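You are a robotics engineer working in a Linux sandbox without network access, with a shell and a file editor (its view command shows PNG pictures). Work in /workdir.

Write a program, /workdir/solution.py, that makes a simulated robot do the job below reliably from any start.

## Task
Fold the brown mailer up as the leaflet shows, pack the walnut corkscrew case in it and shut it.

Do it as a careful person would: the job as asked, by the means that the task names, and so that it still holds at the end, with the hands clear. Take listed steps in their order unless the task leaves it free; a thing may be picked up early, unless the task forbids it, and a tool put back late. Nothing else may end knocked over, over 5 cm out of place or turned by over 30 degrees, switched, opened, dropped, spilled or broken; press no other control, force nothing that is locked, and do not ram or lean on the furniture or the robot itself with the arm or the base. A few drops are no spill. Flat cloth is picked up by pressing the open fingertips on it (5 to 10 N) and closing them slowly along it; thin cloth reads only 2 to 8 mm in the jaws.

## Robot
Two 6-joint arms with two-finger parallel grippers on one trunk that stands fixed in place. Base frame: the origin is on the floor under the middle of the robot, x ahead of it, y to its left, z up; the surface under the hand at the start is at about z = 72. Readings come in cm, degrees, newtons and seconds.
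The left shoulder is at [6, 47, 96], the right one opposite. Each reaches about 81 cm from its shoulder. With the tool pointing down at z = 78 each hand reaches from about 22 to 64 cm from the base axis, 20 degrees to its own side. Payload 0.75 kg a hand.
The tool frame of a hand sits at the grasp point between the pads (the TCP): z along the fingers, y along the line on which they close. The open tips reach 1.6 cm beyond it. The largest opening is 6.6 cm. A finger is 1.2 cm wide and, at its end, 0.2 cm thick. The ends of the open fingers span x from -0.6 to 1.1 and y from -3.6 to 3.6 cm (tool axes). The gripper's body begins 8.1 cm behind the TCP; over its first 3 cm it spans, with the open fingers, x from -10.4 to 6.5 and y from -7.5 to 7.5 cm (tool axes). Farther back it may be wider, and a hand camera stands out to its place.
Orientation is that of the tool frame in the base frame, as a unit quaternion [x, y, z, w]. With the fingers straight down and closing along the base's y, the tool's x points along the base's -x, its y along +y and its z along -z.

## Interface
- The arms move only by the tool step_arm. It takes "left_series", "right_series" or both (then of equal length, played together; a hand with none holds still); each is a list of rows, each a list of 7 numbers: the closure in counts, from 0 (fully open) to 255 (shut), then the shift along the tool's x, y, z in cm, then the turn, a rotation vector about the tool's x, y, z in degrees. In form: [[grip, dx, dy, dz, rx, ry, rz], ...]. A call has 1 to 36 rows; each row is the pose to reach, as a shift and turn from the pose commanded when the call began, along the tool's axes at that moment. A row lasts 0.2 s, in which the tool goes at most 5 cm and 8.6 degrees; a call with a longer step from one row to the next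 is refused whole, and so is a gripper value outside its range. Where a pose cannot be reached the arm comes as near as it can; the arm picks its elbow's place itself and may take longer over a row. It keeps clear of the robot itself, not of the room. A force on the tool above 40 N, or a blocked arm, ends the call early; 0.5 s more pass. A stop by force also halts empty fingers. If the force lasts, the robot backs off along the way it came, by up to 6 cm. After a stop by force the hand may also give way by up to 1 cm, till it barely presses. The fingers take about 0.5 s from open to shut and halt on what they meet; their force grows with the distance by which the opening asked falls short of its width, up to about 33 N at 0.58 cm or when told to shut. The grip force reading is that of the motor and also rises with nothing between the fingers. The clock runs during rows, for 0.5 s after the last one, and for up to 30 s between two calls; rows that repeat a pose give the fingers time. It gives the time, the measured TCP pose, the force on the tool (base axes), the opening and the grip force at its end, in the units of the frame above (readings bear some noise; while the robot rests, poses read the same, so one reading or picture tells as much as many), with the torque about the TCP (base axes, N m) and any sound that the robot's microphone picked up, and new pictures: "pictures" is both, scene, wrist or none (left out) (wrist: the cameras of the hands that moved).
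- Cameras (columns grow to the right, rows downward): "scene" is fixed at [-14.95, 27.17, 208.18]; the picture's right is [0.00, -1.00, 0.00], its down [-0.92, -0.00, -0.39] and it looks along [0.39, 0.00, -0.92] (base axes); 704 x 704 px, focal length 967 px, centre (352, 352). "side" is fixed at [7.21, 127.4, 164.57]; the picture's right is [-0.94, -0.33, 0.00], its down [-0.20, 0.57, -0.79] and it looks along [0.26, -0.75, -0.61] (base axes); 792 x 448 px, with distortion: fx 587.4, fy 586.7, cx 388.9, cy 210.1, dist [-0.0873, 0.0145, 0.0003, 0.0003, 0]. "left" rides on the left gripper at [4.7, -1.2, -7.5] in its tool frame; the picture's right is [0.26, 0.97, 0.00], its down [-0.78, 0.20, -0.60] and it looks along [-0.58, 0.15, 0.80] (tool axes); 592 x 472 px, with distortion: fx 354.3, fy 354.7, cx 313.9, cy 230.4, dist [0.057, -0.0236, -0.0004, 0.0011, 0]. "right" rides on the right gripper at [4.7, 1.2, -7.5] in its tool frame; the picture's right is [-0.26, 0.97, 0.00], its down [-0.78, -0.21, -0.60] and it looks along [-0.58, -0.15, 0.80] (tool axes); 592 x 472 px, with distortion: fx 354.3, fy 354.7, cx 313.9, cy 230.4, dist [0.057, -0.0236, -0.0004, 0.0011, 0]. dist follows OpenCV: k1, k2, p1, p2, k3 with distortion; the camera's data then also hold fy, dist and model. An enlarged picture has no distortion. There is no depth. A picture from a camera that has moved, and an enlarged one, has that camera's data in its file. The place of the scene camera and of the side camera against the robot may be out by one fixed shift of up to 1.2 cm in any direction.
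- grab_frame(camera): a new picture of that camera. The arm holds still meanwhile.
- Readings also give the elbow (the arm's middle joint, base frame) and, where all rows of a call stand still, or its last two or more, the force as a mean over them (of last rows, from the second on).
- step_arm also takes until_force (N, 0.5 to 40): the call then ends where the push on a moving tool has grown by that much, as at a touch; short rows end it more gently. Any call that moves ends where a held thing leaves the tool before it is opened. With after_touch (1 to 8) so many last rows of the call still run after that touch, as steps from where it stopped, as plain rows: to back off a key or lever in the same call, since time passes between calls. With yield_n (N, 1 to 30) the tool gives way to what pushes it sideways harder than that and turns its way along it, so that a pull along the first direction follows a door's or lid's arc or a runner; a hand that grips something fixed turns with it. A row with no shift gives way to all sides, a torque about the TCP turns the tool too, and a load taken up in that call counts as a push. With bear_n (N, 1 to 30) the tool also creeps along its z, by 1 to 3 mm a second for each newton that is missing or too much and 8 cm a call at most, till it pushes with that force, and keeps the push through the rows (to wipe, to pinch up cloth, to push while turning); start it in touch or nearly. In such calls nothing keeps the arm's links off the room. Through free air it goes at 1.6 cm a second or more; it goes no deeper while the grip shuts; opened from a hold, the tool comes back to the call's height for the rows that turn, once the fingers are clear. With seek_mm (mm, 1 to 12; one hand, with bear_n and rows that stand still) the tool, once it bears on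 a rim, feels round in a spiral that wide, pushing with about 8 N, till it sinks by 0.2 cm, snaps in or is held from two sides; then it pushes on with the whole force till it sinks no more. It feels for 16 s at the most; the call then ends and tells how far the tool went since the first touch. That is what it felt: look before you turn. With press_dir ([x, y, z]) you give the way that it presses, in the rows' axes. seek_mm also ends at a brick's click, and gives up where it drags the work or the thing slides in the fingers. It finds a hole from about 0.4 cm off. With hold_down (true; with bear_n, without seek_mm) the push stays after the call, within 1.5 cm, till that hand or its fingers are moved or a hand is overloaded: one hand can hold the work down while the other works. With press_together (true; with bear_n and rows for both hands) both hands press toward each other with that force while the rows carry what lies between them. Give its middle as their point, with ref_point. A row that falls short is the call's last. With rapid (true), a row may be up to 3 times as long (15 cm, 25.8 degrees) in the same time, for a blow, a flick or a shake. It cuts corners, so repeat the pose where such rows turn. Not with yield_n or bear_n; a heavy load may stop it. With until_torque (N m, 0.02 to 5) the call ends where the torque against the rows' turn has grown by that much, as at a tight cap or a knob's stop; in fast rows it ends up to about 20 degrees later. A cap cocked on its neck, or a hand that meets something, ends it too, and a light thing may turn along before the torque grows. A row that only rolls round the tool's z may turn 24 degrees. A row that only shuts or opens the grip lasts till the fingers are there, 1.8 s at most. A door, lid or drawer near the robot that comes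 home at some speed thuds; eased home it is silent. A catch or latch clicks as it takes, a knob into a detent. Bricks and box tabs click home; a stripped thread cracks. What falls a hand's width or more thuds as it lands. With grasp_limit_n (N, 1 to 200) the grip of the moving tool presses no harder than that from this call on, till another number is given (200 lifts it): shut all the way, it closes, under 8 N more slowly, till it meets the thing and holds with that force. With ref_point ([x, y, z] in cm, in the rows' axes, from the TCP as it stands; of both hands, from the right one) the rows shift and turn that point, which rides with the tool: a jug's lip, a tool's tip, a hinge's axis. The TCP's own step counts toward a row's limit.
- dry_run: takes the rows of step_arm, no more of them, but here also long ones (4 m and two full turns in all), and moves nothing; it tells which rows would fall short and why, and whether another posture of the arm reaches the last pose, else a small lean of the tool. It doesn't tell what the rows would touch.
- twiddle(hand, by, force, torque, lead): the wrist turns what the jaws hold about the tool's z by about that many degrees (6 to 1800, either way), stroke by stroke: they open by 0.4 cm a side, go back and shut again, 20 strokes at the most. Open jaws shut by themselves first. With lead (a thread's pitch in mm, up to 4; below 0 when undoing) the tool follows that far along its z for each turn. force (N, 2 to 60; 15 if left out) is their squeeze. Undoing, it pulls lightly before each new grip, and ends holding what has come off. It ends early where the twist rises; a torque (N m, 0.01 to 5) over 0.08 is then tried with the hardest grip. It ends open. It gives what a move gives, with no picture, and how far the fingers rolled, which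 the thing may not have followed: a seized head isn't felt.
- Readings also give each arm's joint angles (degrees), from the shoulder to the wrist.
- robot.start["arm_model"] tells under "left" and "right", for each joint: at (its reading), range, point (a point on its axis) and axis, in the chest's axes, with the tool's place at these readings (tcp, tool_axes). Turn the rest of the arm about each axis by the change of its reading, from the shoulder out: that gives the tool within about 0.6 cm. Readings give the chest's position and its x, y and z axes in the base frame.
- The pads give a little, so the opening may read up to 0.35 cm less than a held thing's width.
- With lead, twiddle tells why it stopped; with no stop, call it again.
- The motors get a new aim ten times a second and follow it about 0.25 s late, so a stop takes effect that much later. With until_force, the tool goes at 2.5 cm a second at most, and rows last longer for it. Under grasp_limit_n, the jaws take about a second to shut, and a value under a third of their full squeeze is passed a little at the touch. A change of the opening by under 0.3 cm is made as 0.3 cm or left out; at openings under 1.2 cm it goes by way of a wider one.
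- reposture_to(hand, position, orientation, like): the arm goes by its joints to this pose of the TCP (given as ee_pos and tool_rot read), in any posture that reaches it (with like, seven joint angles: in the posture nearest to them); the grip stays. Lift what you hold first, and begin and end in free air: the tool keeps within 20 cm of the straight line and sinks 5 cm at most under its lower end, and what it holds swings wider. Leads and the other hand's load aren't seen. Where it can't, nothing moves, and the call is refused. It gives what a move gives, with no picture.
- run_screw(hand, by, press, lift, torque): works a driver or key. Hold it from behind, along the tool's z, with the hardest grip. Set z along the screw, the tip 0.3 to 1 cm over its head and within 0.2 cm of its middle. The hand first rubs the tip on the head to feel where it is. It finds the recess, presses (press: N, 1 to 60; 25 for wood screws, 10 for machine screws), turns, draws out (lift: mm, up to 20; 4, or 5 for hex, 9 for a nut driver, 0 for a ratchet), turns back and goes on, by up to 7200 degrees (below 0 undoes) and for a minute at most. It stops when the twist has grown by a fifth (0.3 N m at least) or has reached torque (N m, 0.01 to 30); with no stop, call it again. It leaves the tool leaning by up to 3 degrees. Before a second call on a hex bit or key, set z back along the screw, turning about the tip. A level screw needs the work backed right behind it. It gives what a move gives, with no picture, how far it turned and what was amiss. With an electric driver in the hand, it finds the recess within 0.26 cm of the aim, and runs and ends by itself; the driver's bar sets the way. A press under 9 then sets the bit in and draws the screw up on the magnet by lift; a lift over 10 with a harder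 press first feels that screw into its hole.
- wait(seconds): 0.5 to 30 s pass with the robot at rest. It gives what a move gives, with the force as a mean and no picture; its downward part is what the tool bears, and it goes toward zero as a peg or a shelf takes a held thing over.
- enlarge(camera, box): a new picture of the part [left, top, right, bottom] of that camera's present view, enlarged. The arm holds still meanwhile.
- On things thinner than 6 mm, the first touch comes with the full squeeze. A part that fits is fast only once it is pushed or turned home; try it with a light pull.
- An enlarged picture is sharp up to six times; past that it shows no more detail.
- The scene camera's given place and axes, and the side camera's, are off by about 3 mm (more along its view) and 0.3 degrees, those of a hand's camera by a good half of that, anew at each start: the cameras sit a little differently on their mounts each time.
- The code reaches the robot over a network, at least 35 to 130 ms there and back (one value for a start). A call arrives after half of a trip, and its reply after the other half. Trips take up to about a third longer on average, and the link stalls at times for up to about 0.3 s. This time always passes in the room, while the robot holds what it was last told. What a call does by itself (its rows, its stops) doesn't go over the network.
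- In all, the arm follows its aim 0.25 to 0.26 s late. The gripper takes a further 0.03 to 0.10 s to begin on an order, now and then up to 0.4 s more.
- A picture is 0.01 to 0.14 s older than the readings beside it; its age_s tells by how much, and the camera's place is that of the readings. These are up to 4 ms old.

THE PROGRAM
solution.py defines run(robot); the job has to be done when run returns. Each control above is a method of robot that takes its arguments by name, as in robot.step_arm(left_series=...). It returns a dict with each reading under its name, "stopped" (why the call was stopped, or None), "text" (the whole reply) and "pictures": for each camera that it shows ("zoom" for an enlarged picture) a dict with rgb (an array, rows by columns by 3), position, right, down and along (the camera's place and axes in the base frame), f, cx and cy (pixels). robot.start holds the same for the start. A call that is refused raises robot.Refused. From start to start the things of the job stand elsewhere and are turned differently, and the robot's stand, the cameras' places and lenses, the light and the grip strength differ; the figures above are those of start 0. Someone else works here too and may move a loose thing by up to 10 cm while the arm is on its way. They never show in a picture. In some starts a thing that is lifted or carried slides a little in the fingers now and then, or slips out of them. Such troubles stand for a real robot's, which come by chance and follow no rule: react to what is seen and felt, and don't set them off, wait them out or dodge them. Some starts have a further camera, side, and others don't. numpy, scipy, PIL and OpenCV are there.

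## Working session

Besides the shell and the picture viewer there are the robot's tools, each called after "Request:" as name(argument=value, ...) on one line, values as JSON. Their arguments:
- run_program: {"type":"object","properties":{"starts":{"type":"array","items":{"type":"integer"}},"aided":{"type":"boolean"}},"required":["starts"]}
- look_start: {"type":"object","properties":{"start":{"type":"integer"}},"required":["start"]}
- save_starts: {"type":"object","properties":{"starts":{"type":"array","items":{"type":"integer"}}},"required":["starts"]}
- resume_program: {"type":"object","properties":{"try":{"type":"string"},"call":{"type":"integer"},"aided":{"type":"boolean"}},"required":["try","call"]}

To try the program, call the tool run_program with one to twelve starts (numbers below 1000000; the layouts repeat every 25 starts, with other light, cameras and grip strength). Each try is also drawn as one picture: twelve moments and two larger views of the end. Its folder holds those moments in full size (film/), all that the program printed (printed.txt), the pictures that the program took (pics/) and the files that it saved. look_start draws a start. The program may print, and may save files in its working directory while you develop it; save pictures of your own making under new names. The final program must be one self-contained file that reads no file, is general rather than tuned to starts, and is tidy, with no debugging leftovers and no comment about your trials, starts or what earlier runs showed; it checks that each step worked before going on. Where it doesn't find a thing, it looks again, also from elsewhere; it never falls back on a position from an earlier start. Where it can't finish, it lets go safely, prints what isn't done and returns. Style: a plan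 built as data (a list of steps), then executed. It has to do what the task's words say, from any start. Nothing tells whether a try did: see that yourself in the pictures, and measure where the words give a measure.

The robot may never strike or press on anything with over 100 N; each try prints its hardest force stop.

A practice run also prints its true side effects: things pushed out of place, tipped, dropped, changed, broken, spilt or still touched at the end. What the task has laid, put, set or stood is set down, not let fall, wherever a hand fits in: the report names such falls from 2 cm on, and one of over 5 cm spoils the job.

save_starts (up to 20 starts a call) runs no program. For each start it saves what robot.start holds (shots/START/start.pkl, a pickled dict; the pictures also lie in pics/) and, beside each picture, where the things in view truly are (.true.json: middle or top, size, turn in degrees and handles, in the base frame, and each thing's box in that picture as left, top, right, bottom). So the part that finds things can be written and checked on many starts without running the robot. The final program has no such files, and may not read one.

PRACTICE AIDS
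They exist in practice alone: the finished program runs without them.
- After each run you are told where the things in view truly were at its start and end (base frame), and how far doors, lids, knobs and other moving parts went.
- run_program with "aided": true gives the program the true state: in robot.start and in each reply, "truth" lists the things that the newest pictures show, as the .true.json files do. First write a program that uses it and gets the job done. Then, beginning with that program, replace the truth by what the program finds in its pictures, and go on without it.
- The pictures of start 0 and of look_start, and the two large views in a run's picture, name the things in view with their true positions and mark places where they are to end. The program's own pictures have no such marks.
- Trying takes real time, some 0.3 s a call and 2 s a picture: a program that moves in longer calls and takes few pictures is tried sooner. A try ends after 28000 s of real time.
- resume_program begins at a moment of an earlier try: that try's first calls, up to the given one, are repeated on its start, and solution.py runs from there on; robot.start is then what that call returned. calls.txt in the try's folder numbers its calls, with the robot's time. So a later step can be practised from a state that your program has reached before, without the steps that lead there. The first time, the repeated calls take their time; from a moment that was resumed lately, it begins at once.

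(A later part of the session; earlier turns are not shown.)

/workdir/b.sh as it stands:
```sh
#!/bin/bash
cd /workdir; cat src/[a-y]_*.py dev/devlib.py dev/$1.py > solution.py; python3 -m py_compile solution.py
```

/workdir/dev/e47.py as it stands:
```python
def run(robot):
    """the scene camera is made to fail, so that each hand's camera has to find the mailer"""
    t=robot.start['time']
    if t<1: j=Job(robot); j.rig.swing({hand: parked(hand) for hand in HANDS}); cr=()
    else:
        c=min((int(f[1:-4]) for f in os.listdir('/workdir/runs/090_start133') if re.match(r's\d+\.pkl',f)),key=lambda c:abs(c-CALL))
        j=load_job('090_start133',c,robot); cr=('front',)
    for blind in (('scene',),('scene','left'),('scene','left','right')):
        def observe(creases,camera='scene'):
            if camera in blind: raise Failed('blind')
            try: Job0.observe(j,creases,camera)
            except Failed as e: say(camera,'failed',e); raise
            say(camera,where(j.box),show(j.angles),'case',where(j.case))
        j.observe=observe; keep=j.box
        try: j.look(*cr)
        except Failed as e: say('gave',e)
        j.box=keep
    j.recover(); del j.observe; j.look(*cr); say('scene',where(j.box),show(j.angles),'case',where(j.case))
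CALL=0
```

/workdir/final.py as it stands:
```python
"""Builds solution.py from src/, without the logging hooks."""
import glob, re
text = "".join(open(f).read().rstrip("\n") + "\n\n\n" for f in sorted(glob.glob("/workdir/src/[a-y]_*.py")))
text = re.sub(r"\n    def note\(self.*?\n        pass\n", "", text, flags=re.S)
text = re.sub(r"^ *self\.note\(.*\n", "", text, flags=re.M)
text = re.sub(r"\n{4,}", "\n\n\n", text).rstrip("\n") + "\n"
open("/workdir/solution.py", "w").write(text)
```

```bash
cd /workdir && diff -r src_bak_A src | head -400
```

```text
diff -r src_bak_A/a_geom.py src/a_geom.py
0a1,6
> """Folds a flat mailer up, packs the corkscrew case in it and shuts it.
> 
> A model of the mailer, as panels joined by creases, is fitted to the pictures after every step. The plan at the end of
> this file lists the steps, each with a test of whether it is done. Lengths are in cm, angles in degrees, forces in N.
> """
> 
diff -r src_bak_A/d_see.py src/d_see.py
9,10c9,10
<     def __init__(self, picture):
<         self.rgb = np.asarray(picture["rgb"])
---
>     def __init__(self, picture, camera=None):
>         self.rgb, self.camera = np.asarray(picture["rgb"]), camera
diff -r src_bak_A/d_track.py src/d_track.py
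115c115,116
<             change = np.linalg.solve((slope.T * trust) @ slope + np.diag(spread ** -2.0), slope.T @ (trust * (pull @ offsets) / total))
---
>             normal = (slope.T * trust) @ slope + np.diag(spread ** -2.0)
>             change = np.linalg.solve(normal, slope.T @ (trust * (pull @ offsets) / total))
183,185c184,187
<             change = self.follow(points, *lines, np.hstack([sliding(box, points), folding]), np.r_[1, 1, [3] * (1 + len(free))], reach)
<             box = slid(box, change)
<             angles = squared({**angles, **{name: np.clip(angles[name] + by, *fold_range(name)) for name, by in zip(creases, change[3:])}})
---
>             motions = np.hstack([sliding(box, points), folding])
>             change = self.follow(points, *lines, motions, np.r_[1, 1, [3] * (1 + len(free))], reach)
>             fitted = {name: np.clip(angles[name] + by, *fold_range(name)) for name, by in zip(creases, change[3:])}
>             box, angles = slid(box, change), squared({**angles, **fitted})
233c235,236
<             match = cv2.matchTemplate(red, 2 * band - ends - ring, cv2.TM_CCORR) + cv2.matchTemplate(brown, ends - ring, cv2.TM_CCORR)
---
>             match = cv2.matchTemplate(red, 2 * band - ends - ring, cv2.TM_CCORR)
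>             match += cv2.matchTemplate(brown, ends - ring, cv2.TM_CCORR)
diff -r src_bak_A/e_eyes.py src/e_eyes.py
8c8,9
<         self.camera = View(rig.robot.start["pictures"]["scene"]).pose       # corrected once the blank is measured
---
>         self.camera = View(rig.robot.start["pictures"]["scene"]).pose
>         self.ranged = False     # whether that pose has been corrected by the blank's size
12c13
<         view = View(self.robot.grab_frame(camera=camera)["pictures"][camera])
---
>         view = View(self.robot.grab_frame(camera=camera)["pictures"][camera], camera)
17c18
<     def zoom(self, full, points, camera="scene"):
---
>     def zoom(self, full, points):
24c25
<         view = View(self.robot.enlarge(camera=camera, box=box)["pictures"]["zoom"])
---
>         view = View(self.robot.enlarge(camera=full.camera, box=box)["pictures"]["zoom"])
28,29c29,31
<     def find_blank(self, full, first):
<         """Pose of the flat blank; the first time, its size tells how far off the camera truly is."""
---
>     def find_blank(self, full):
>         """Pose of the flat blank; the first time, its size tells how far off the scene camera truly is."""
>         first = full.camera == "scene" and not self.ranged
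44c46,48
<         self.camera = full.pose = camera(fit[0])
---
>         if first:
>             self.camera = full.pose = camera(fit[0])
>             self.ranged = True
54c58,59
<         state = max((close.read(*start, guesses[0], creases) for start in starts), key=lambda state: close.merit(*state, guesses[0]))
---
>         states = [close.read(*start, guesses[0], creases) for start in starts]
>         state = max(states, key=lambda state: close.merit(*state, guesses[0]))
66c71
<         beside = Evidence(self.zoom(full, points, hand), box[:3, 3], tone_round(full, box[:3, 3]))
---
>         beside = Evidence(self.zoom(full, points), box[:3, 3], tone_round(full, box[:3, 3]))
68c73,74
<         return fitted(scene, max(readings, key=lambda angles: sum(view.merit(*fitted(view, angles), guesses[0]) for view in (scene, beside))))
---
>         merits = [sum(view.merit(*fitted(view, angles), guesses[0]) for view in (scene, beside)) for angles in readings]
>         return fitted(scene, readings[np.argmax(merits)])
145a152,157
> 
> 
> def overlook(arm, spot):
>     """Pose from which a hand's camera sees a spot on the table from above."""
>     ray = unit((spot - arm.shoulder) * [1, 1, 0])
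>     return pose(spot - 13 * ray + [0, 0, 27], aim(degrees(atan2(ray[1], ray[0])) / 2, 0))
diff -r src_bak_A/f_job.py src/f_job.py
120,122c120,122
<     def observe(self, creases):
<         """Find the mailer and the case in the scene camera's pictures."""
<         full = self.eyes.grab()
---
>     def observe(self, creases, camera="scene"):
>         """Find the mailer and the case in a camera's pictures."""
>         full = self.eyes.grab(camera)
124c124
<             self.box = self.eyes.find_blank(full, first=self.box is None)
---
>             self.box = self.eyes.find_blank(full)
130,131d129
<         if self.edge is None:
<             self.edge = find_table_edge(full)
157,162c155,175
<         """Bring what is known up to date; where the mailer is not made out, try again with the hands elsewhere."""
<         for ahead in (16, 0):
<             with suppress(Failed):
<                 return self.observe(creases)
<             self.rig.swing({hand: parked(hand, ahead) for hand in HANDS})
<         self.observe(creases)
---
>         """Bring what is known up to date; where the mailer is not made out, move the hands aside, then look from them."""
>         with suppress(Failed):
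>             return self.observe(creases)
>         spot = np.array([38, 0, TABLE]) if self.box is None else self.box[:3, 3]
>         waiting = {hand: parked(hand) for hand in HANDS}
>         outlooks = [("scene", {hand: parked(hand, 16) for hand in HANDS}), ("scene", waiting),
>                     *((hand, {hand: overlook(arm, spot)}) for hand, arm in self.rig.arms.items())]
>         for camera, poses in outlooks:
>             try:
>                 with suppress(Failed):
>                     self.rig.swing(poses, OPEN)
>                     return self.observe(creases, camera)
>             finally:
>                 self.rig.swing(waiting)
>         raise Failed("the mailer cannot be made out from anywhere")
> 
>     def take_stock(self):
>         """Take the hands out of the camera's way and find the mailer, the case and the table's edge."""
>         self.rig.swing({hand: parked(hand) for hand in HANDS})
>         self.look()
>         self.edge = find_table_edge(self.eyes.grab())
168,169c181
<             ray = unit((spot - arm.shoulder) * [1, 1, 0])
<             T = pose(spot - 13 * ray + [0, 0, 27], aim(degrees(atan2(ray[1], ray[0])) / 2, 0))
---
>             T = overlook(arm, spot)
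206c218
<             pushes = press * (1 - 0.45 * outward) * (0.5 * steps - [0, 0, 1])      # going outward, the joints' friction adds to it
---
>             pushes = press * (1 - 0.45 * outward) * (0.5 * steps - [0, 0, 1])   # going outward, friction adds to it
221c233,234
<                 strain = max(reach.max() - 50, 0) + 0.5 * max(38 - reach.min(), 0) + 3 * max(np.abs(points[:, 0] - 38).max() - 8, 0)
---
>                 astray = max(np.abs(points[:, 0] - 38).max() - 8, 0)
>                 strain = max(reach.max() - 50, 0) + 0.5 * max(38 - reach.min(), 0) + 3 * astray
302c315,316
<             push = np.interp(a, [25, 45, 62, 90, 130, 150], [9, 7, 6.3, 6, 4.5, 3]) * np.array([np.interp(a, [15, 45], [0.1, -0.35]), 1, 0])
---
>             along = np.array([np.interp(a, [15, 45], [0.1, -0.35]), 1, 0])
>             push = np.interp(a, [25, 45, 62, 90, 130, 150], [9, 7, 6.3, 6, 4.5, 3]) * along
342c356,357
<         self.catch(hand, (T, gap, push), [(raised(T, z), gap, push - [0, 0, down]) for z, down in ((0, 1.5), (0, 0), (0.1, 0), (0.25, 0))])
---
>         rising = [(raised(T, z), gap, push - [0, 0, down]) for z, down in ((0, 1.5), (0, 0), (0.1, 0), (0.25, 0))]
>         self.catch(hand, (T, gap, push), rising)
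413c428,429
<             return tips(point, aim(180, 36), -gap / 2 - np.interp(b, [0, 40, 110], [0.6, 0.2, 0]), np.interp(b, [20, 60], [0.25, -0.2])), gap, push
---
>             x, y = np.interp(b, [20, 60], [0.25, -0.2]), -gap / 2 - np.interp(b, [0, 40, 110], [0.6, 0.2, 0])
>             return tips(point, aim(180, 36), y, x), gap, push
750c766
<         self.stroke("right", [pressing(79, 3.6, 30, 4), pressing(81, 5, 12, 5), pressing(86, 5.5, 0, 8), pressing(91, 5.5, -3, 12)], 3)
---
>         self.stroke("right", [pressing(*w) for w in ((79, 3.6, 30, 4), (81, 5, 12, 5), (86, 5.5, 0, 8), (91, 5.5, -3, 12))], 3)
diff -r src_bak_A/g_plan.py src/g_plan.py
32c32,33
<         fold("raise the front wall", partial(job.raise_front, "left"), "front", 76, "left front ear", "right front ear", tries=10)])
---
>         fold("raise the front wall", partial(job.raise_front, "left"), "front", 76, "left front ear", "right front ear",
>              tries=10)])
76,77c77
<         job.rig.swing({hand: parked(hand) for hand in HANDS})
<         job.look()
---
>         job.take_stock()
82c82
<     except (Failed, robot.Refused, ArithmeticError, ValueError) as why:
---
>     except (Failed, robot.Refused, ArithmeticError, LookupError, ValueError, cv2.error) as why:
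84c84,85
<         print(f"Gave up: {why}. Not done: {'' if job.packed else 'folding the mailer up, packing the case and '}shutting the mailer.")
---
>         parts = {"folding the mailer up": all(map(job.locked, HANDS)), "packing the case": job.packed, "shutting the lid": False}
>         print(f"Gave up: {why}. Not done: {', '.join(part for part, done in parts.items() if not done)}.")
```

```bash
cd /workdir && ls runs/090_start133 | head -50 | tr '\n' ' '; sed -i 's/^CALL=0/CALL=144/' dev/e47.py && ./b.sh e47 && sed -n 140,146p runs/090_start133/calls.txt | cut -c1-150; sed -n 115,200p src/f_job.py; cat src/g_plan.py
```

```text
calls.txt film film.png log.txt look003.pkl look017.pkl look019.pkl look033.pkl look035.pkl look049.pkl look059.pkl look067.pkl look069.pkl look077.pkl look079.pkl look097.pkl look108.pkl look127.pkl look143.pkl look154.pkl look169.pkl look180.pkl look195.pkl look210.pkl look225.pkl look239.pkl look258.pkl look277.pkl look296.pkl look315.pkl look331.pkl look342.pkl look357.pkl look372.pkl look392.pkl look418.pkl look432.pkl pics printed.txt s109.pkl s128.pkl s144.pkl s155.pkl s170.pkl s181.pkl s196.pkl s20.pkl s211.pkl s226.pkl s240.pkl 140 267.6 s step_arm
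141 272.1 s step_arm
142 272.2 s grab_frame
143 272.4 s enlarge
144 278.1 s wait
145 283.1 s step_arm
146 284.2 s step_arm
        self.rig.move({h: [T, back_off(T, by)] for h, T in here.items()}, 10, free=True)

    def dwell(self, seconds):
        self.rig.take(self.rig.robot.wait(seconds=seconds))

    def observe(self, creases, camera="scene"):
        """Find the mailer and the case in a camera's pictures."""
        full = self.eyes.grab(camera)
        if max(self.angles.values()) < 5 and not creases:
            self.box = self.eyes.find_blank(full)
        else:
            if self.angles["back"] > 20:
                creases += ("lid",) if any(map(self.locked, HANDS)) else ("back", "lid")
            self.box, self.angles = self.read_folds(full, [name for name in CREASES if name in creases])
        self.seen = dict(self.angles)
        if not self.packed:
            self.place_case(Evidence(full, self.box[:3, 3]).find_case())

    def read_folds(self, full, creases):
        """Pose and angles of the mailer; the tuck flap, and what is not as expected, are looked at from the side too."""
        changed = max(abs(self.seen[name] - a) for name, a in self.angles.items()) > 15
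        scene, box, angles = self.eyes.find_mailer(full, self.box, [self.angles, self.seen][:1 + changed], creases)
        doubts = self.doubts(angles, creases)
        if doubts:
            hand = "right" if doubts[0].startswith("right") else "left"
            self.travel(hand, vantage(hand, box), OPEN)
            box, angles = self.eyes.confirm(hand, scene, box, [self.angles, angles], creases)
            self.park()
        return box, angles

    def doubts(self, angles, creases):
        return [name for name in creases if name == "tuck" or abs(angles[name] - self.angles[name]) > 15]

    def place_case(self, case):
        """Take note of where the case has been seen, if it has."""
        if case is not None:
            self.packed = self.locked("left") and np.all(np.abs((inv(self.box) @ case)[:2, 3]) < (4, 3.8))
            self.case = None if self.packed else case

    def look(self, *creases):
        """Bring what is known up to date; where the mailer is not made out, move the hands aside, then look from them."""
        with suppress(Failed):
            return self.observe(creases)
        spot = np.array([38, 0, TABLE]) if self.box is None else self.box[:3, 3]
        waiting = {hand: parked(hand) for hand in HANDS}
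        outlooks = [("scene", {hand: parked(hand, 16) for hand in HANDS}), ("scene", waiting),
                    *((hand, {hand: overlook(arm, spot)}) for hand, arm in self.rig.arms.items())]
        for camera, poses in outlooks:
            try:
                with suppress(Failed):
                    self.rig.swing(poses, OPEN)
                    return self.observe(creases, camera)
            finally:
                self.rig.swing(waiting)
        raise Failed("the mailer cannot be made out from anywhere")

    def take_stock(self):
        """Take the hands out of the camera's way and find the mailer, the case and the table's edge."""
        self.rig.swing({hand: parked(hand) for hand in HANDS})
        self.look()
        self.edge = find_table_edge(self.eyes.grab())

    def seek_case(self):
        """Look for the case with the right hand's camera, in the mailer and then over the table."""
        arm = self.rig.arms["right"]
        for spot in [self.box[:3, 3]] + [np.array([x, y, TABLE]) for x, y in ((54, -12), (54, 4), (42, -14))]:
            T = overlook(arm, spot)
            if not self.case_known() and arm.solve(T) is not None:
                self.travel("right", T, OPEN)
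                self.place_case(self.eyes.from_hand("right", spot).find_case())

    def unmoved(self, far, turn):
        """Look again and tell whether the mailer still lies where it did."""
        before = self.box
        self.park()
        self.look()
        return np.all(np.array(apart(before, self.box)) < (far, turn))

    def survey(self, hand):
        """Calibrate an arm by what its camera sees of the flat blank."""
        self.surveyed.pop(hand, None)
        self.eyes.sights[hand] = []
        for T in survey_poses(self.rig.arms[hand], self.box):
            self.rig.swing({hand: T})
            self.eyes.sight(hand, self.box)
        if self.unmoved(0.3, 1) and len(self.eyes.sights[hand]) >= 3:
# ---------------------------------------------------------------- the plan

Step = namedtuple("Step", "name act done creases tries needed", defaults=((), 4, True))


def make_plan(job):
    """The steps in their order; each tells by what was last seen whether it is done."""
    def fold(name, act, crease, least, *creases, tries=4):
        return Step(name, act, lambda: job.angles[crease] >= least, (crease, *creases), tries)

    def stage(name, place, steps, clear=True, leeway=1.0):
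        """Steps for which the mailer has to stand at a place, led by those that see to it."""
        def unless_over(check):
            return lambda: all(step.done() for step in steps if step.needed) or check()

        return [Step(f"move the case out of the way of {name}", partial(job.move_case, place),
                     unless_over(lambda: not clear or job.packed or job.case_clear(place)), tries=5),
                Step(f"set the mailer square for {name}", partial(job.bring, place),
                     unless_over(partial(job.stands_at, place, leeway)), tries=14)] + steps

    def calibrated(hand, place=None):
        return lambda: hand in job.surveyed and (place is None or apart(job.surveyed[hand], place)[0] < 9)

    lying = flat(37.8, max(4.5, job.edge + 19), -90)
    plan = [Step(f"calibrate the {hand} arm", partial(job.survey, hand), calibrated(hand)) for hand in HANDS]
    plan.append(Step("find the case", job.seek_case, job.case_known))
    plan += stage("the front wall", lying, [
        *[Step(f"calibrate the {hand} arm at the place of work", partial(job.survey, hand), calibrated(hand, lying))
          for hand in HANDS],
        *[Step(f"feel the table with the {hand} hand", partial(job.feel, hand), lambda hand=hand: hand in job.felt)
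          for hand in HANDS],
        fold("raise the front wall", partial(job.raise_front, "left"), "front", 76, "left front ear", "right front ear",
             tries=10)])
    ears = [fold(f"fold in the {hand} {wall} ear", partial(job.fold_ear, hand, wall), f"{hand} {wall} ear", 74)
            for hand in HANDS for wall in ("back", "front")]
    plan += stage("the back wall", flat(34.3, max(2.3, job.edge + 18.5), -86), [
        fold("lift the lid", partial(job.lift_lid, "left"), "back", 24, "lid"),
        Step("raise the back wall", partial(job.raise_back, "left"),
             lambda: job.angles["back"] >= (72 if job.angles["left back ear"] < 25 else 55), ("back", "lid"))])
    plan += stage("the first ear", flat(35.5, max(2.5, job.edge + 18.5), -87), ears[:1], leeway=0.7)
    walls = ears[1:] + [
        Step("set the back wall upright", partial(job.nudge_back, "right"), lambda: job.nudged, ("back", "lid"), needed=False)]
    for hand in HANDS[::-1]:
        walls += [fold(f"raise the {hand} outer wall", partial(job.lift_side, hand), hand + " outer", 32, hand + " top"),
                  Step(f"roll in the {hand} inner wall", partial(job.roll_side, hand), partial(job.locked, hand),
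                       (hand + " outer", hand + " top", hand + " inner"))]
    plan += stage("the ears and side walls", flat(38, 2.5, -89), walls)
    plan += stage("packing", flat(38, 2.5, -89), [Step("pack the case", job.pack, lambda: job.packed, tries=6)], clear=False)
    plan += stage("the lid", flat(40, 1.5, -91), [
        *[fold(f"fold the {hand} wing", partial(job.fold_wing, hand), hand + " wing", 86) for hand in HANDS[::-1]],
        Step("fold the tuck flap", job.fold_tuck, lambda: job.angles["tuck"] >= 36 or job.angles["lid"] >= 66, ("tuck",)),
        fold("close the lid", job.close_lid, "lid", 66, "tuck")])
    return plan + [Step("press the lid home", job.press_lid, lambda: job.pressed and job.angles["lid"] >= 87, ("lid", "tuck"))]


def execute(job, plan):
    """Always do the first step that is not done, and look at what came of it; gives the step that would not work."""
    tried = Counter()
    while True:
        step = next((step for step in plan if (step.needed or tried[step.name] < step.tries) and not step.done()), None)
        if step is None or tried[step.name] >= step.tries:
            return step
        tried[step.name] += 1
        print(step.name)
        try:
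            step.act()
            job.park()
        except (Failed, job.rig.robot.Refused) as why:
            print(f"    stopped: {why}")
            job.recover()
        job.look(*step.creases)


def run(robot):
    job = Job(robot)
    try:
        job.take_stock()
        stuck = execute(job, make_plan(job))
        if stuck:
            raise Failed(f"could not {stuck.name}")
        print("Done: the case is in the mailer and the mailer is shut.")
    except (Failed, robot.Refused, ArithmeticError, LookupError, ValueError, cv2.error) as why:
        job.recover()
        parts = {"folding the mailer up": all(map(job.locked, HANDS)), "packing the case": job.packed, "shutting the lid": False}
        print(f"Gave up: {why}. Not done: {', '.join(part for part, done in parts.items() if not done)}.")
```

Request:
resume_program(try="090_start133", call=144, aided=true)

```text
start 133: the program ran to its end; ended at 321 s after 34 calls; force stops 0; side effects: none; picture: runs/096_start133/film.png
truly, at the start (base frame, cm): brown mailer middle [38.2, 11.8, 72.1], turned -90.0 degrees; walnut corkscrew case middle [39.7, -17.5, 73.4], turned -24.0 degrees; brown mailer inside top [38.6, 11.8, 72.3], turned -90.0 degrees; brown mailer right inner wall middle [38.2, -4.9, 72.1], turned to 0.0 degrees (shut 90.0, open 0.0); brown mailer right wall top middle [38.2, -2.2, 72.1], turned to 0.0 degrees (shut 90.0, open 0.0); brown mailer right front ear middle [30.8, 1.1, 72.1], turned to -0.0 degrees (shut 90.0, open 0.0); brown mailer right outer wall middle [38.2, 0.5, 72.1], turned to -0.0 degrees (shut 90.0, open 0.0); brown mailer front wall middle [30.7, 11.8, 72.1], turned to 0.0 degrees (shut 90.0, open 0.0); brown mailer left front ear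 middle [30.8, 22.5, 72.1], turned to -0.0 degrees (shut 90.0, open 0.0); brown mailer left outer wall middle [38.2, 23.0, 72.1], turned to -0.0 degrees (shut 90.0, open 0.0); brown mailer right back ear middle [45.6, 1.1, 72.1], turned to 0.0 degrees (shut 90.0, open 0.0); brown mailer left wall top middle [38.2, 25.8, 72.1], turned to -0.0 degrees (shut 90.0, open 0.0); brown mailer left inner wall middle [38.2, 28.4, 72.1], turned to 0.0 degrees (shut 90.0, open 0.0); brown mailer left back ear middle [45.6, 22.5, 72.1], turned to 0.0 degrees (shut 90.0, open 0.0); brown mailer back wall middle [45.8, 11.8, 72.1], turned to -0.0 degrees (shut 90.0, open 0.0); brown mailer right lid wing middle [53.3, 2.4, 72.1], turned to 0.0 degrees (shut 90.0, open 0.0)
truly, at the end (base frame, cm): brown mailer middle [34.5, 2.7, 72.2], turned -84.0 degrees; walnut corkscrew case middle [62.6, -19.4, 73.4], turned 0.0 degrees; brown mailer inside top [34.9, 2.8, 72.3], turned -84.0 degrees; brown mailer left lid wing middle [38.1, 12.6, 82.0], turned to 0.1 degrees (shut 90.0, open 0.0); brown mailer left inner wall middle [32.7, 19.3, 72.2], turned to -0.0 degrees (shut 90.0, open 0.0); brown mailer tuck flap middle [38.3, 3.1, 88.9], turned to 1.1 degrees (shut 90.0, open 0.0); grooved oak batten middle [48.0, 54.0, 81.1], turned -90.0 degrees; brown mailer right lid wing middle [40.2, -6.1, 82.0], turned to 0.1 degrees (shut 90.0, open 0.0); brown mailer left wall top middle [33.0, 16.6, 72.2], turned to 0.3 degrees (shut 90.0, open 0.0); brown mailer left front ear middle [27.5, 12.7, 74.3], turned to -10.9 degrees (shut 90.0, open 0.0); brown mailer left back ear middle [39.1, 13.9, 74.4], turned to -13.5 degrees (shut 90.0, open 0.0); brown mailer left outer wall middle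 [33.3, 13.9, 72.2], turned to 0.1 degrees (shut 90.0, open 0.0); brown mailer right inner wall middle [36.4, -13.8, 72.1], turned to 0.5 degrees (shut 90.0, open 0.0); oval beech biscuit middle [29.9, 56.6, 73.7], turned -90.0 degrees; oval beech biscuit middle [34.3, 56.6, 73.7], turned -90.0 degrees; brown mailer right front ear middle [29.9, -8.5, 74.4], turned to -10.9 degrees (shut 90.0, open 0.0)
truly, parts that move: brown mailer right inner wall turns from 90 (shut) to 0 (open) degrees: 0 at the start, 0 to 1.1 on the way, 0.5 at the end; brown mailer right wall top turns from 90 (shut) to 0 (open) degrees: 0 at the start, -0.9 to 0.5 on the way, -0.4 at the end; brown mailer right front ear turns from 90 (shut) to 0 (open) degrees: -0 at the start, -25.7 to 0.2 on the way, -10.9 at the end; brown mailer right outer wall turns from 90 (shut) to 0 (open) degrees: -0 at the start, -0.4 to 0.7 on the way, -0.1 at the end; brown mailer front wall turns from 90 (shut) to 0 (open) degrees: 0 at the start, 0 to 145.4 on the way, 82.2 at the end; brown mailer left front ear turns from 90 (shut) to 0 (open) degrees: -0 at the start, -25.7 to 0.1 on the way, -10.9 at the end; brown mailer left outer wall turns from 90 (shut) to 0 (open) degrees: -0 at the start, -0 to 0.5 on the way, 0.1 at the end; brown mailer right back ear turns from 90 (shut) to 0 (open) degrees: 0 at the start, -30.9 to 0.6 on the way, -13.5 at the end
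```

```bash
cd /workdir && cat runs/096_start133/printed.txt | cut -c1-260; cat runs/096_start133/log.txt 2>/dev/null | cut -c1-260 | tail -20
```

```text
left failed the mailer is not in sight as it should be
right @33.3,2.3 -84 B=87 F=80 lbe=-13 lfe=-11 lid=11 rbe=-13 rfe=-11 case @61.4,-19.8 0
right @33.2,2.3 -84 B=87 F=80 lbe=-13 lfe=-11 lid=11 rbe=-13 rfe=-11 case @61.4,-19.8 0
gave the mailer cannot be made out from anywhere
   FAIL NoneType: None
    =>  @33.3,2.4 -84    
scene @33.3,2.4 -84 B=86 F=83 lbe=-13 lfe=-11 lid=11 rbe=-13 rfe=-11 case @61.4,-19.8 0
```

```bash
cd /workdir && python3 final.py && python3 -m py_compile solution.py && cp solution.py final_B.py && cp -r src src_bak_B && wc -l solution.py && python3 -m pyflakes solution.py 2>&1 | head; grep -n "note\|open(\|pickle\|import " solution.py | head -30
```

```text
1937 solution.py
python3.13: No module named pyflakes
7:import re
8:from collections import Counter, namedtuple
9:from contextlib import suppress
10:from functools import partial
11:from itertools import product
12:from math import acos, atan2, cos, degrees, hypot, radians, sin
14:import cv2
15:import numpy as np
16:from scipy.ndimage import map_coordinates
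17:from scipy.optimize import least_squares
18:from scipy.spatial import cKDTree
19:from scipy.spatial.distance import cdist
20:from scipy.spatial.transform import Rotation
1237:        """Take note of where the case has been seen, if it has."""
```

```bash
cd /workdir && sed -n 1,520p solution.py
```

```text
"""Folds a flat mailer up, packs the corkscrew case in it and shuts it.

A model of the mailer, as panels joined by creases, is fitted to the pictures after every step. The plan at the end of
this file lists the steps, each with a test of whether it is done. Lengths are in cm, angles in degrees, forces in N.
"""

import re
from collections import Counter, namedtuple
from contextlib import suppress
from functools import partial
from itertools import product
from math import acos, atan2, cos, degrees, hypot, radians, sin

import cv2
import numpy as np
from scipy.ndimage import map_coordinates
from scipy.optimize import least_squares
from scipy.spatial import cKDTree
from scipy.spatial.distance import cdist
from scipy.spatial.transform import Rotation

TABLE = 72.0
OPEN = 6.6      # largest opening of the jaws
TIP = np.array([0.25, 0, 1.6])      # the middle of the fingers' ends, in the tool's frame
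CASE = (12.5, 4.8, 2.8)
HANDS = ("left", "right")
SIDE = {"left": -1, "right": 1}


class Failed(Exception):
    """A step did not work and cannot be made good."""


# ---------------------------------------------------------------- geometry

def unit(v):
    v = np.asarray(v, float)
    return v / np.linalg.norm(v)


def rot(vec):
    """Rotation matrix of a rotation vector in degrees."""
    return cv2.Rodrigues(np.radians(np.asarray(vec, float)))[0]


def rotvec(R):
    return np.degrees(Rotation.from_matrix(R).as_rotvec())


def rot_y(a):
    c, s = cos(radians(a)), sin(radians(a))
    return np.array([[c, 0, s], [0, 1, 0], [-s, 0, c]])


def rot_z(a):
    c, s = cos(radians(a)), sin(radians(a))
    return np.array([[c, -s, 0], [s, c, 0], [0, 0, 1]])


def pose(p=(0, 0, 0), R=np.eye(3)):
    T = np.eye(4)
    T[:3, :3], T[:3, 3] = R, p
    return T


def inv(T):
    return pose(-T[:3, :3].T @ T[:3, 3], T[:3, :3].T)


def apply(T, points):
    return np.asarray(points, float) @ T[:3, :3].T + T[:3, 3]


def nudge(x):
    """Pose of a shift and a rotation vector."""
    return pose(x[:3], rot(x[3:6]))


def flat(x, y, yaw):
    """Pose of a thing that lies on the table."""
    return pose((x, y, TABLE), rot_z(yaw))


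def yaw_of(T):
    return degrees(atan2(T[1, 0], T[0, 0]))


def aim(heading, lean, roll=0.0):
    """Tool axes: fingers down, leaning towards a heading; at roll 0 the jaws close across the heading."""
    return rot_z(heading) @ rot_y(180 - lean) @ rot_z(roll)


def blend(A, B, s):
    return pose(A[:3, 3] + s * (B[:3, 3] - A[:3, 3]), A[:3, :3] @ rot(s * rotvec(A[:3, :3].T @ B[:3, :3])))


def apart(A, B):
    """Distance and angle between two poses."""
    return np.linalg.norm(A[:3, 3] - B[:3, 3]), np.linalg.norm(rotvec(A[:3, :3].T @ B[:3, :3]))


# ---------------------------------------------------------------- the arms

STIFFNESS = 100 * np.array([70, 300, 260, 20, 40, 15])      # of the joints, in N cm for each radian


class Arm:
    """Kinematics of one arm, with the errors of its readings."""

    load = np.zeros((0, 3))     # points of what the hand carries, in the tool's frame

    def __init__(self, hand, start):
        model = start["arm_model"][hand]
        point = np.array(model["point"]) + start["chest position"]
        self.hand, self.side = hand, SIDE[hand]
        self.shoulder = point[1]
        upper = point[3] - point[1]
        self.upper = np.linalg.norm(upper)
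        self.crook = degrees(acos(upper[2] / self.upper)) * np.sign(upper[0]) - model["at"][1]
        self.fore = np.linalg.norm(point[5] - point[3])
        self.tool = np.linalg.norm(np.array(model["tcp"]) + start["chest position"] - point[5])
        self.range = np.delete(model["range"], 2, 0) + [2.0, -2.0]
        self.offset = np.zeros(6)       # true joint angles less the readings
        self.shift = np.zeros(3)        # true place of the shoulder less the nominal one
        self.mount = np.zeros(6)        # error of the hand camera's mount
        self.take(start)
        self.commanded = self.read.copy()
        self.goal = self.q.copy()       # readings that the last move aimed at
        self.drag = np.zeros(6)         # the way that each joint last moved
        self.lag = np.array([0.11, 0.65, 0.43, 0.16, 0.23, 0.16])   # degrees by which friction holds each joint back
        self.sag = np.array([0, 0.03, -0.04, 0, 0.08, 0])           # degrees by which each rests off its command
        self.opening = OPEN             # the opening last asked for
        self.braced = False             # while the hand holds the work down, its joints are not led anew

    def take(self, reply):
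        self.read = pose(reply[self.hand + "_ee_pos"], Rotation.from_quat(reply[self.hand + "_tool_rot"]).as_matrix())
        self.q = np.delete(reply[self.hand + "_joint angles"], 2).astype(float)
        self.gap = reply[self.hand + "_finger_gap"]

    def links(self, q):
        """Elbow, wrist and tool pose at nominal joint angles."""
        waist = rot_z(self.side * q[0])
        fore = waist @ rot_y(q[1] + q[2])
        R = fore @ rot_z(self.side * q[3]) @ rot_y(q[4]) @ rot_z(self.side * q[5])
        elbow = self.shoulder + self.upper * (waist @ rot_y(q[1] + self.crook))[:, 2]
        wrist = elbow + self.fore * fore[:, 2]
        return elbow, wrist, pose(wrist + self.tool * R[:, 2], R)

    def forward(self, q):
        return self.links(q)[2]

    def true_at(self, q, read=None):
        """Where the tool truly is at these readings."""
        T = pose(self.shift) @ self.forward(q + self.offset)
        return T if read is None else T @ inv(self.forward(q)) @ read

    def true(self):
        return self.true_at(self.q, self.read)

    def loaded(self, T, force):
        """The pose to ask for so that the fingertips, held at T, push with a force."""
        q = self.reach(T)
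        tip = apply(T, TIP)
        levers = np.array([apply(self.true_at(q + 0.01 * e), TIP) - tip for e in np.eye(6)]) / radians(0.01)
        return self.true_at(q + np.degrees(levers @ force / STIFFNESS))

    def lead(self, q):
        """Joint angles to ask for so that the arm comes to rest at q; the shoulder's share grows with the reach."""
        _, wrist, T = self.links(q)
        extra = (np.linalg.norm(((wrist + T[:3, 3]) / 2 - self.shoulder)[:2]) - 35) * np.eye(6)[1]
        return q + (self.lag + 0.0105 * extra) * self.drag - self.sag - 0.028 * extra

    def learn(self):
        """Put the miss at the end of a move through free air down to friction and sag."""
        q = self.solve(self.true())
        if q is not None and abs(self.q[4]) > 12:
            miss = np.clip(q - self.goal, -0.8, 0.8)
            self.sag = self.sag + 0.5 * miss
            self.lag = np.clip(self.lag - 0.08 * miss * self.drag, 0.05, 1.3)

    def joints(self, T):
        """Readings at which the tool is truly at T or stretched towards it, whatever the joints' ranges."""
        w = T[:3, 3] - self.tool * T[:3, 2] - self.shoulder - self.shift
        d = np.clip(np.linalg.norm(w), 12, self.upper + self.fore - 0.1)
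        heading, drop = degrees(atan2(w[1], w[0])), degrees(atan2(hypot(w[0], w[1]), w[2]))
        lift = drop - degrees(acos((self.upper ** 2 + d * d - self.fore ** 2) / (2 * self.upper * d))) - self.crook
        fore = drop + degrees(acos((self.fore ** 2 + d * d - self.upper ** 2) / (2 * self.fore * d)))
        M = (rot_z(heading) @ rot_y(fore)).T @ T[:3, :3]
        return np.array([self.side * heading, lift, fore - lift, self.side * degrees(atan2(M[1, 2], M[0, 2])),
                         degrees(acos(np.clip(M[2, 2], -1, 1))), self.side * degrees(atan2(M[2, 1], -M[2, 0]))]) - self.offset

    def bounds(self):
        """The joints' ranges, short of a straight elbow."""
        low, high = self.range.T.copy()
        low[2] = self.crook + 19 - self.offset[2]
        return low, high

    def solve(self, T):
        """Readings at which the tool is truly at T, or None where it is out of reach."""
        q, (low, high) = self.joints(T), self.bounds()
        return q if np.all(q > low) and np.all(q < high) else None

    def reach(self, T):
        """Readings for a pose; at the end of the arm's range the hand leans a little about its fingertips."""
        def miss(q):
            E = inv(T) @ self.true_at(q)
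            return np.r_[100 * (apply(E, TIP) - TIP), rotvec(E[:3, :3])]

        q = self.solve(T)
        if q is None:
            fit = least_squares(miss, np.clip(self.joints(T), *self.bounds()), bounds=self.bounds(), max_nfev=30)
            q = fit.x
            if np.linalg.norm(fit.fun) > 12:
                raise Failed(f"the {self.hand} hand cannot reach {np.round(T[:3, 3], 1)}")
        return q


class Rig:
    """Both arms."""

    clicks = 0      # how many have been heard

    def __init__(self, robot):
        self.robot = robot
        self.arms = {h: Arm(h, robot.start) for h in HANDS}
        self.reply = robot.start

    def take(self, reply):
        self.reply = reply
        self.clicks += "click" in reply["text"]
        for arm in self.arms.values():
            arm.take(reply)

    def swing_path(self, hand, corners):
        """Joint readings, one set a row, along straight lines in joint space."""
        arm = self.arms[hand]
        path = [arm.goal]
        for q in corners:
            start = path[-1]
            fine = [arm.forward(start + s * (q - start)) for s in np.linspace(0, 1, 13)]
            far, turn = 12 * np.max([apart(A, B) for A, B in zip(fine, fine[1:])], 0)
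            n = max(2, int(np.ceil(max(far / 4.2, turn / 7.2, np.abs(q - start).max() / 10))))
            path += [start + (q - start) * i / n for i in range(1, n + 1)]
        return path[1:]

    @staticmethod
    def bridge(start, row):
        """As many rows as it takes to get from poses to a row."""
        n = 1 + int(max(np.max(np.divide(apart(start[h], T), (4.9, 8.4))) for h, (T, _) in row.items()))
        return [{h: (blend(start[h], T, (k + 1) / n), gap) for h, (T, gap) in row.items()} for k in range(n)]

    def rows(self, paths, gaps):
        """For each row and hand the pose to command and the opening; each joint is led by its friction."""
        n = max(len(p) for p in paths.values())
        rows = [{h: (self.arms[h].commanded, self.arms[h].opening) for h in paths}]
        for i in range(n):
            last, row = rows[-1], {}
            for hand, path in paths.items():
                arm, q = self.arms[hand], path[min(i, len(path) - 1)]
                if not arm.braced:
                    arm.drag = np.clip(arm.drag + (q - arm.goal) / 0.15, -1, 1)
                if gaps.get(hand) is not None:
                    arm.opening = float(np.clip(np.broadcast_to(gaps[hand], n)[i], 0, OPEN))
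                arm.goal = q
                row[hand] = arm.forward(arm.lead(q)), arm.opening
            rows += self.bridge({h: T for h, (T, _) in last.items()}, row)
        return rows[1:]

    def play(self, paths, gaps=None, free=False, **options):
        """Play joint paths together; gaps gives the jaws' opening row by row."""
        rows = self.rows(paths, gaps if isinstance(gaps, dict) else dict.fromkeys(paths, gaps))
        while rows:
            series = {}
            for hand in paths:
                arm, part = self.arms[hand], [row[hand] for row in rows[:36]]
                steps = [(inv(arm.commanded) @ T, gap) for T, gap in part]
                series[hand + "_series"] = [[round(255 * (1 - gap / OPEN)), *map(float, T[:3, 3]), *map(float, rotvec(T[:3, :3]))]
                                            for T, gap in steps]
                arm.commanded = part[-1][0]
            self.take(self.robot.step_arm(**series, **options))
            why = self.cut_short()
            if "left the tool" in why and not any(len(self.arms[h].load) for h in paths):
                done = int(re.search(r"row (\d+)", why).group(1))
                for hand in paths:
                    self.arms[hand].commanded = self.arms[hand].read
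                rows = self.bridge({h: self.arms[h].read for h in paths}, rows[done - 1]) + rows[done:]
                continue
            if why:
                for hand in paths:
                    arm = self.arms[hand]
                    arm.goal, arm.commanded, arm.drag = arm.q.copy(), arm.read.copy(), np.zeros(6)
                raise Failed(why)
            rows = rows[36:]
        for hand in paths if free else ():
            self.arms[hand].learn()

    def move(self, ways, speed=12.0, gaps=None, spin=32.0, **options):
        """Move the hands together along straight lines through true poses; gaps: one opening, or one for each pose."""
        ways = {h: [self.arms[h].true_at(self.arms[h].goal)] + (w if isinstance(w, list) else [w]) for h, w in ways.items()}
        gaps = gaps if isinstance(gaps, dict) else dict.fromkeys(ways, gaps)
        stages = {h: np.r_[self.arms[h].opening, g] for h, g in gaps.items() if np.ndim(g)}
        paths, openings = {h: [self.arms[h].goal] for h in ways}, {h: [] for h in stages}
        for k in range(1, len(ways[min(ways)])):
            far, turn = np.max([apart(w[k - 1], w[k]) for w in ways.values()], 0)
            shut = max([abs(s[k] - s[k - 1]) for s in stages.values()], default=0)
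            n = max(1, int(np.ceil(max(far / speed, turn / spin, shut / speed) / 0.2 - 0.05)))
            for hand, way in ways.items():
                for i in range(1, n + 1):
                    paths[hand].append(self.arms[hand].reach(blend(way[k - 1], way[k], i / n)))
            for hand, s in stages.items():
                openings[hand] += list(np.linspace(s[k - 1], s[k], n + 1)[1:])
        self.play({h: p[1:] for h, p in paths.items()}, {**gaps, **openings}, **options)

    def swing(self, goals, gap=None):
        """Move the hands through free air to true poses."""
        self.play({h: self.swing_path(h, [self.arms[h].reach(T)]) for h, T in goals.items()}, gap, free=True)

    def rest(self, hands, rows=1, gap=None, **options):
        self.play({h: [self.arms[h].goal] * rows for h in hands}, gap, **options)

    def withdraw(self, hand, back):
        """From wherever a hand has stopped, ease its push, open it a little and draw it up, and back by a share of that."""
        arm = self.arms[hand]
        grip, up = round(255 * (1 - min(arm.gap + 1.5, OPEN) / OPEN)), arm.commanded[2, :3]
        relief = (inv(arm.commanded) @ arm.read)[:3, 3]
        shifts = [*np.linspace(0, relief, 5)[1:], *(relief + s * (up - [0, 0, back]) for s in (0, 0.3, 0.7, 1.5, 2.5, 3.5, 4.5))]
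        rows = [[grip, *map(float, shift), 0, 0, 0] for shift in shifts]
        self.take(self.robot.step_arm(**{hand + "_series": rows}, grasp_limit_n=200))
        arm.commanded = arm.read.copy() if self.cut_short() else arm.commanded @ pose(rows[-1][1:4])
        arm.goal, arm.drag, arm.opening = arm.q.copy(), np.zeros(6), OPEN * (1 - grip / 255)
        return not self.cut_short()

    def cut_short(self):
        return self.reply["stopped"] or ("a pose was out of reach" if "out of reach" in self.reply["text"] else "")

    def settle(self, hand):
        """Make the robot's commanded pose that of the last move again."""
        arm = self.arms[hand]
        turn = Rotation.from_matrix(arm.commanded[:3, :3]).as_quat()
        self.take(self.robot.reposture_to(hand=hand, position=arm.commanded[:3, 3].tolist(), orientation=turn.tolist(),
                                          like=np.insert(arm.goal, 2, 0).tolist()))


# ---------------------------------------------------------------- the mailer
# Its frame: X to the right, Y towards the lid, z up from the table, the origin under the middle of the base.

CARD = 0.3      # thickness of the board
MIRROR_X, MIRROR_Y = np.diag([-1.0, 1, 1, 1]), np.diag([1.0, -1, 1, 1])


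def both_halves(half):
    return half + [(-x, y) for x, y in half[::-1]]


def list_panels():
    """Each panel: its parent, a point and the direction of its crease, and its outline when flat."""
    ear = [(8.48, 5.48), (12.9, 5.48), (13.28, 5.87), (13.28, 8.2), (10.75, 9.65), (8.48, 9.78)]
    panels = {
        "base": (None, (0, 0), (1, 0), both_halves([(8.84, -5.15), (8.84, 5.15)])),
        "front": ("base", (0, -5.15), (-1, 0),
                  both_halves([(0.3, -8.9), (0.9, -9.35), (1.07, -9.95), (8.6, -9.95), (8.6, -5.15)])),
        "back": ("base", (0, 5.15), (1, 0), both_halves([(8.6, 5.15), (8.6, 9.95)])),
        "lid": ("back", (0, 9.95), (1, 0), both_halves([(7.8, 9.95), (7.8, 19.9)])),
        "tuck": ("lid", (0, 19.9), (1, 0),
                 both_halves([(7.27, 19.9), (7.27, 22.1), (7.1, 22.95), (6.68, 23.56), (6.05, 24), (5.2, 24.15)]))}
    for hand, s in SIDE.items():
        for name, parent, x, outline in (
                ("front ear", "front", 8.48, [(x, -y) for x, y in ear[::-1]]),
                ("back ear", "back", 8.48, ear),
                ("outer", "base", 8.84, [(8.84, -5.33), (13.64, -5.33), (13.64, 5.33), (8.84, 5.33)]),
                ("top", hand + " outer", 13.64, [(13.64, -4.92), (14.31, -4.9), (14.31, 4.9), (13.64, 4.92)]),
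                ("inner", hand + " top", 14.31, [(14.31, -4.9), (18.97, -4.62), (18.97, 4.62), (14.31, 4.9)]),
                ("wing", "lid", 7.7, [(7.7, 10.2), (8.4, 10.35), (9.2, 10.8), (10, 11.7), (10.8, 13), (11.63, 14.45),
                                      (11.63, 17.9), (7.7, 19.33)])):
            panels[f"{hand} {name}"] = (parent, (s * x, 0), (0, -s), [(s * x, y) for x, y in outline[::s]])
    return panels


PANELS = list_panels()


def panel_poses(angles):
    """For each panel, the motion that takes it from the flat blank to its place at these fold angles."""
    poses = {None: np.eye(4)}
    for name, (parent, point, axis, _) in PANELS.items():
        R, p = rot(np.r_[axis, 0] * angles.get(name, 0.0)), np.r_[point, CARD / 2]
        poses[name] = poses[parent] @ pose(p - R @ p, R)
    return poses


def on_panel(name, angles, x, y, z=0.0):
    """Where a point of the flat blank lies at these fold angles."""
    return apply(panel_poses(angles)[name], (x, y, z))


def is_locked(angles, hand):
    """Whether a side wall is rolled in; till its tabs are home it springs back to lean outwards."""
    return angles[hand + " outer"] > 76


def squared(angles):
    """A side wall that is rolled in holds itself, its ears and the walls beside it at known angles."""
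    held = {"outer": 90, "top": 82, "inner": 97, "front ear": 90, "back ear": 90}
    for hand in HANDS:
        if is_locked(angles, hand):
            angles = {**angles, "front": 90, "back": 90, **{f"{hand} {name}": a for name, a in held.items()}}
    return angles


# ---------------------------------------------------------------- ways through free air

def block(low, high, step=1.3):
    """Points on the faces of a box."""
    grid = np.stack(np.meshgrid(*[np.linspace(a, b, max(2, int((b - a) / step) + 2)) for a, b in zip(low, high)]), -1)
    grid = grid.reshape(-1, 3)
    return grid[((grid == low) | (grid == high)).any(1)]


def sheet(outline, step=0.7):
    """Points all over a panel."""
    corners = np.float32(outline)
    grid = np.stack(np.meshgrid(*[np.arange(a, b, step) for a, b in zip(corners.min(0), corners.max(0))]), -1).reshape(-1, 2)
    inner = [p for p in grid if cv2.pointPolygonTest(corners, tuple(map(float, p)), False) > 0]
    rim = [a + (b - a) * s for a, b in zip(corners, np.roll(corners, -1, 0))
           for s in np.arange(0, 1, step / np.linalg.norm(b - a))]
    return np.c_[np.array(inner + rim), np.full(len(inner + rim), CARD / 2)]


SHEETS = {name: sheet(panel[3]) for name, panel in PANELS.items()}
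GRIPPER = np.vstack([block((-3, -7.5, -11), (3.5, 7.5, -8.1)), block((-4, -4, -24), (4, 4, -11), 2.5),
                     block((-11.5, -2.8, -14), (-3, 2.8, -8.5), 1.8), block((3, -3, -10), (6.5, 3, -6.5), 1.8)])
FINGER = np.array([(0.25 + x * min(0.55 + 0.26 * d, 2.5), y * min(0.2 + 0.36 * d, 2.8), 1.6 - d)
                   for d in np.arange(0, 9.7, 0.8) for x in (-1, 0, 1) for y in (0, 1)])


CASE_POINTS = block((-6.25, -2.4, 0), (6.25, 2.4, 2.8), 1.0)


def hand_points(gap):
    finger = FINGER + (0, gap / 2, 0)
    return np.vstack([GRIPPER, finger, finger * (1, -1, 1)])


def card_points(angles):
    poses = panel_poses(angles)
    return np.vstack([apply(poses[name], points) for name, points in SHEETS.items()])


def find_route(arm, goal, gap, obstacles, room=2.0):
    """Joint readings of the corners of a short way to a goal that keeps the hand clear of obstacles, table and trunk."""
    shape, tree = np.vstack([hand_points(gap), arm.load]), cKDTree(obstacles)

    def clearance(q):
        P = apply(arm.true_at(q), shape)
        trunk = np.hypot(np.maximum(P[:, 0] - 16.5, 0), np.maximum(P[:, 2] - 89.5, 0))
        return min(tree.query(P, distance_upper_bound=room)[0].min(), P[:, 2].min() - TABLE, trunk.min(), room)

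    def length(a, b):
        far, turn = apart(places[a], places[b])
        return far + 0.3 * max(turn, 0.7 * np.abs(nodes[a] - nodes[b]).max())

    def margin(a, b):
        if (a, b) not in margins:
            steps = np.linspace(0, 1, int(length(a, b) / 1.3) + 3)[1:-1 if b == 1 else None]
            margins[a, b] = 0.0
            for s in steps:
                wanted = min(room, (ends[0] + 0.15 * s * length(a, b)) if a == 0 else room,
                             (ends[1] + 0.15 * (1 - s) * length(a, b)) if b == 1 else room)
                margins[a, b] = min(margins[a, b], clearance(nodes[a] + s * (nodes[b] - nodes[a])) - wanted)
        return margins[a, b]

    nodes, margins = [arm.goal, goal], {}
    ends, places = [clearance(q) - 0.1 for q in nodes], [arm.true_at(q) for q in nodes]
    if margin(0, 1) == 0:
        return [goal]
    groups = [[], [], []]
    for group, T in zip(groups, (places[0], arm.true_at((arm.goal + goal) / 2), places[1])):
        for shift in [(x, -arm.side * y, z) for x in (0, -5, 5) for y in (0, 6, 14) for z in (0, 5, 11, 18)]:
            q = arm.solve(pose(shift) @ T)
            if q is not None and q[4] > 10 and clearance(q) == room:
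                group.append(len(nodes))
                nodes.append(q)
                places.append(pose(shift) @ T)
    routes = [(0, k, 1) for k in range(2, len(nodes))] + [(0, a, b, 1) for a in groups[0] for b in groups[2]] + [(0, 1)]
    routes.sort(key=lambda r: sum(length(a, b) + 2 for a, b in zip(r, r[1:])))
    best, least = (0, 1), margin(0, 1)
    for route in routes:
        legs = sorted(zip(route, route[1:]), key=lambda leg: (leg not in margins, min(leg)))
        if all(margin(*leg) > least for leg in legs):
            best, least = route, min(margin(*leg) for leg in legs)
        if least == 0 or len(margins) > 250:
            break
    return [nodes[k] for k in best[1:]]


# ---------------------------------------------------------------- pictures

BROWN, RED = 0.19, 0.58     # by how much the board, and the band round the case, are warmer in tone than the table, at least


class View:
    """A picture with its camera."""

    def __init__(self, picture, camera=None):
        self.rgb, self.camera = np.asarray(picture["rgb"]), camera
        self.f = np.array([picture["f"], picture.get("fy", picture["f"])])
        self.centre = np.array([picture["cx"], picture["cy"]]) - 0.5
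        self.dist = picture.get("dist")
        axes = np.stack([picture["right"], picture["down"], picture["along"]], 1)
        self.pose = pose(picture["position"], Rotation.from_matrix(axes).as_matrix())
        self.size = np.array(self.rgb.shape[1::-1])
        image = cv2.GaussianBlur(self.rgb.astype(np.float32), (0, 0), 0.8)
        self.light = image.mean(2)
        self.warm = np.log((image[..., 0] + 6) / (image[..., 1] + 6))
        self.green = -self.warm / 2 + np.log((image[..., 1] + 6) / (image[..., 2] + 6)) / 2

    def project(self, points, camera=None):
        c = apply(inv(self.pose if camera is None else camera), points)
        depth = np.maximum(c[..., 2], 0.3 * np.linalg.norm(c, axis=-1))
        x, y = c[..., 0] / depth, c[..., 1] / depth
```

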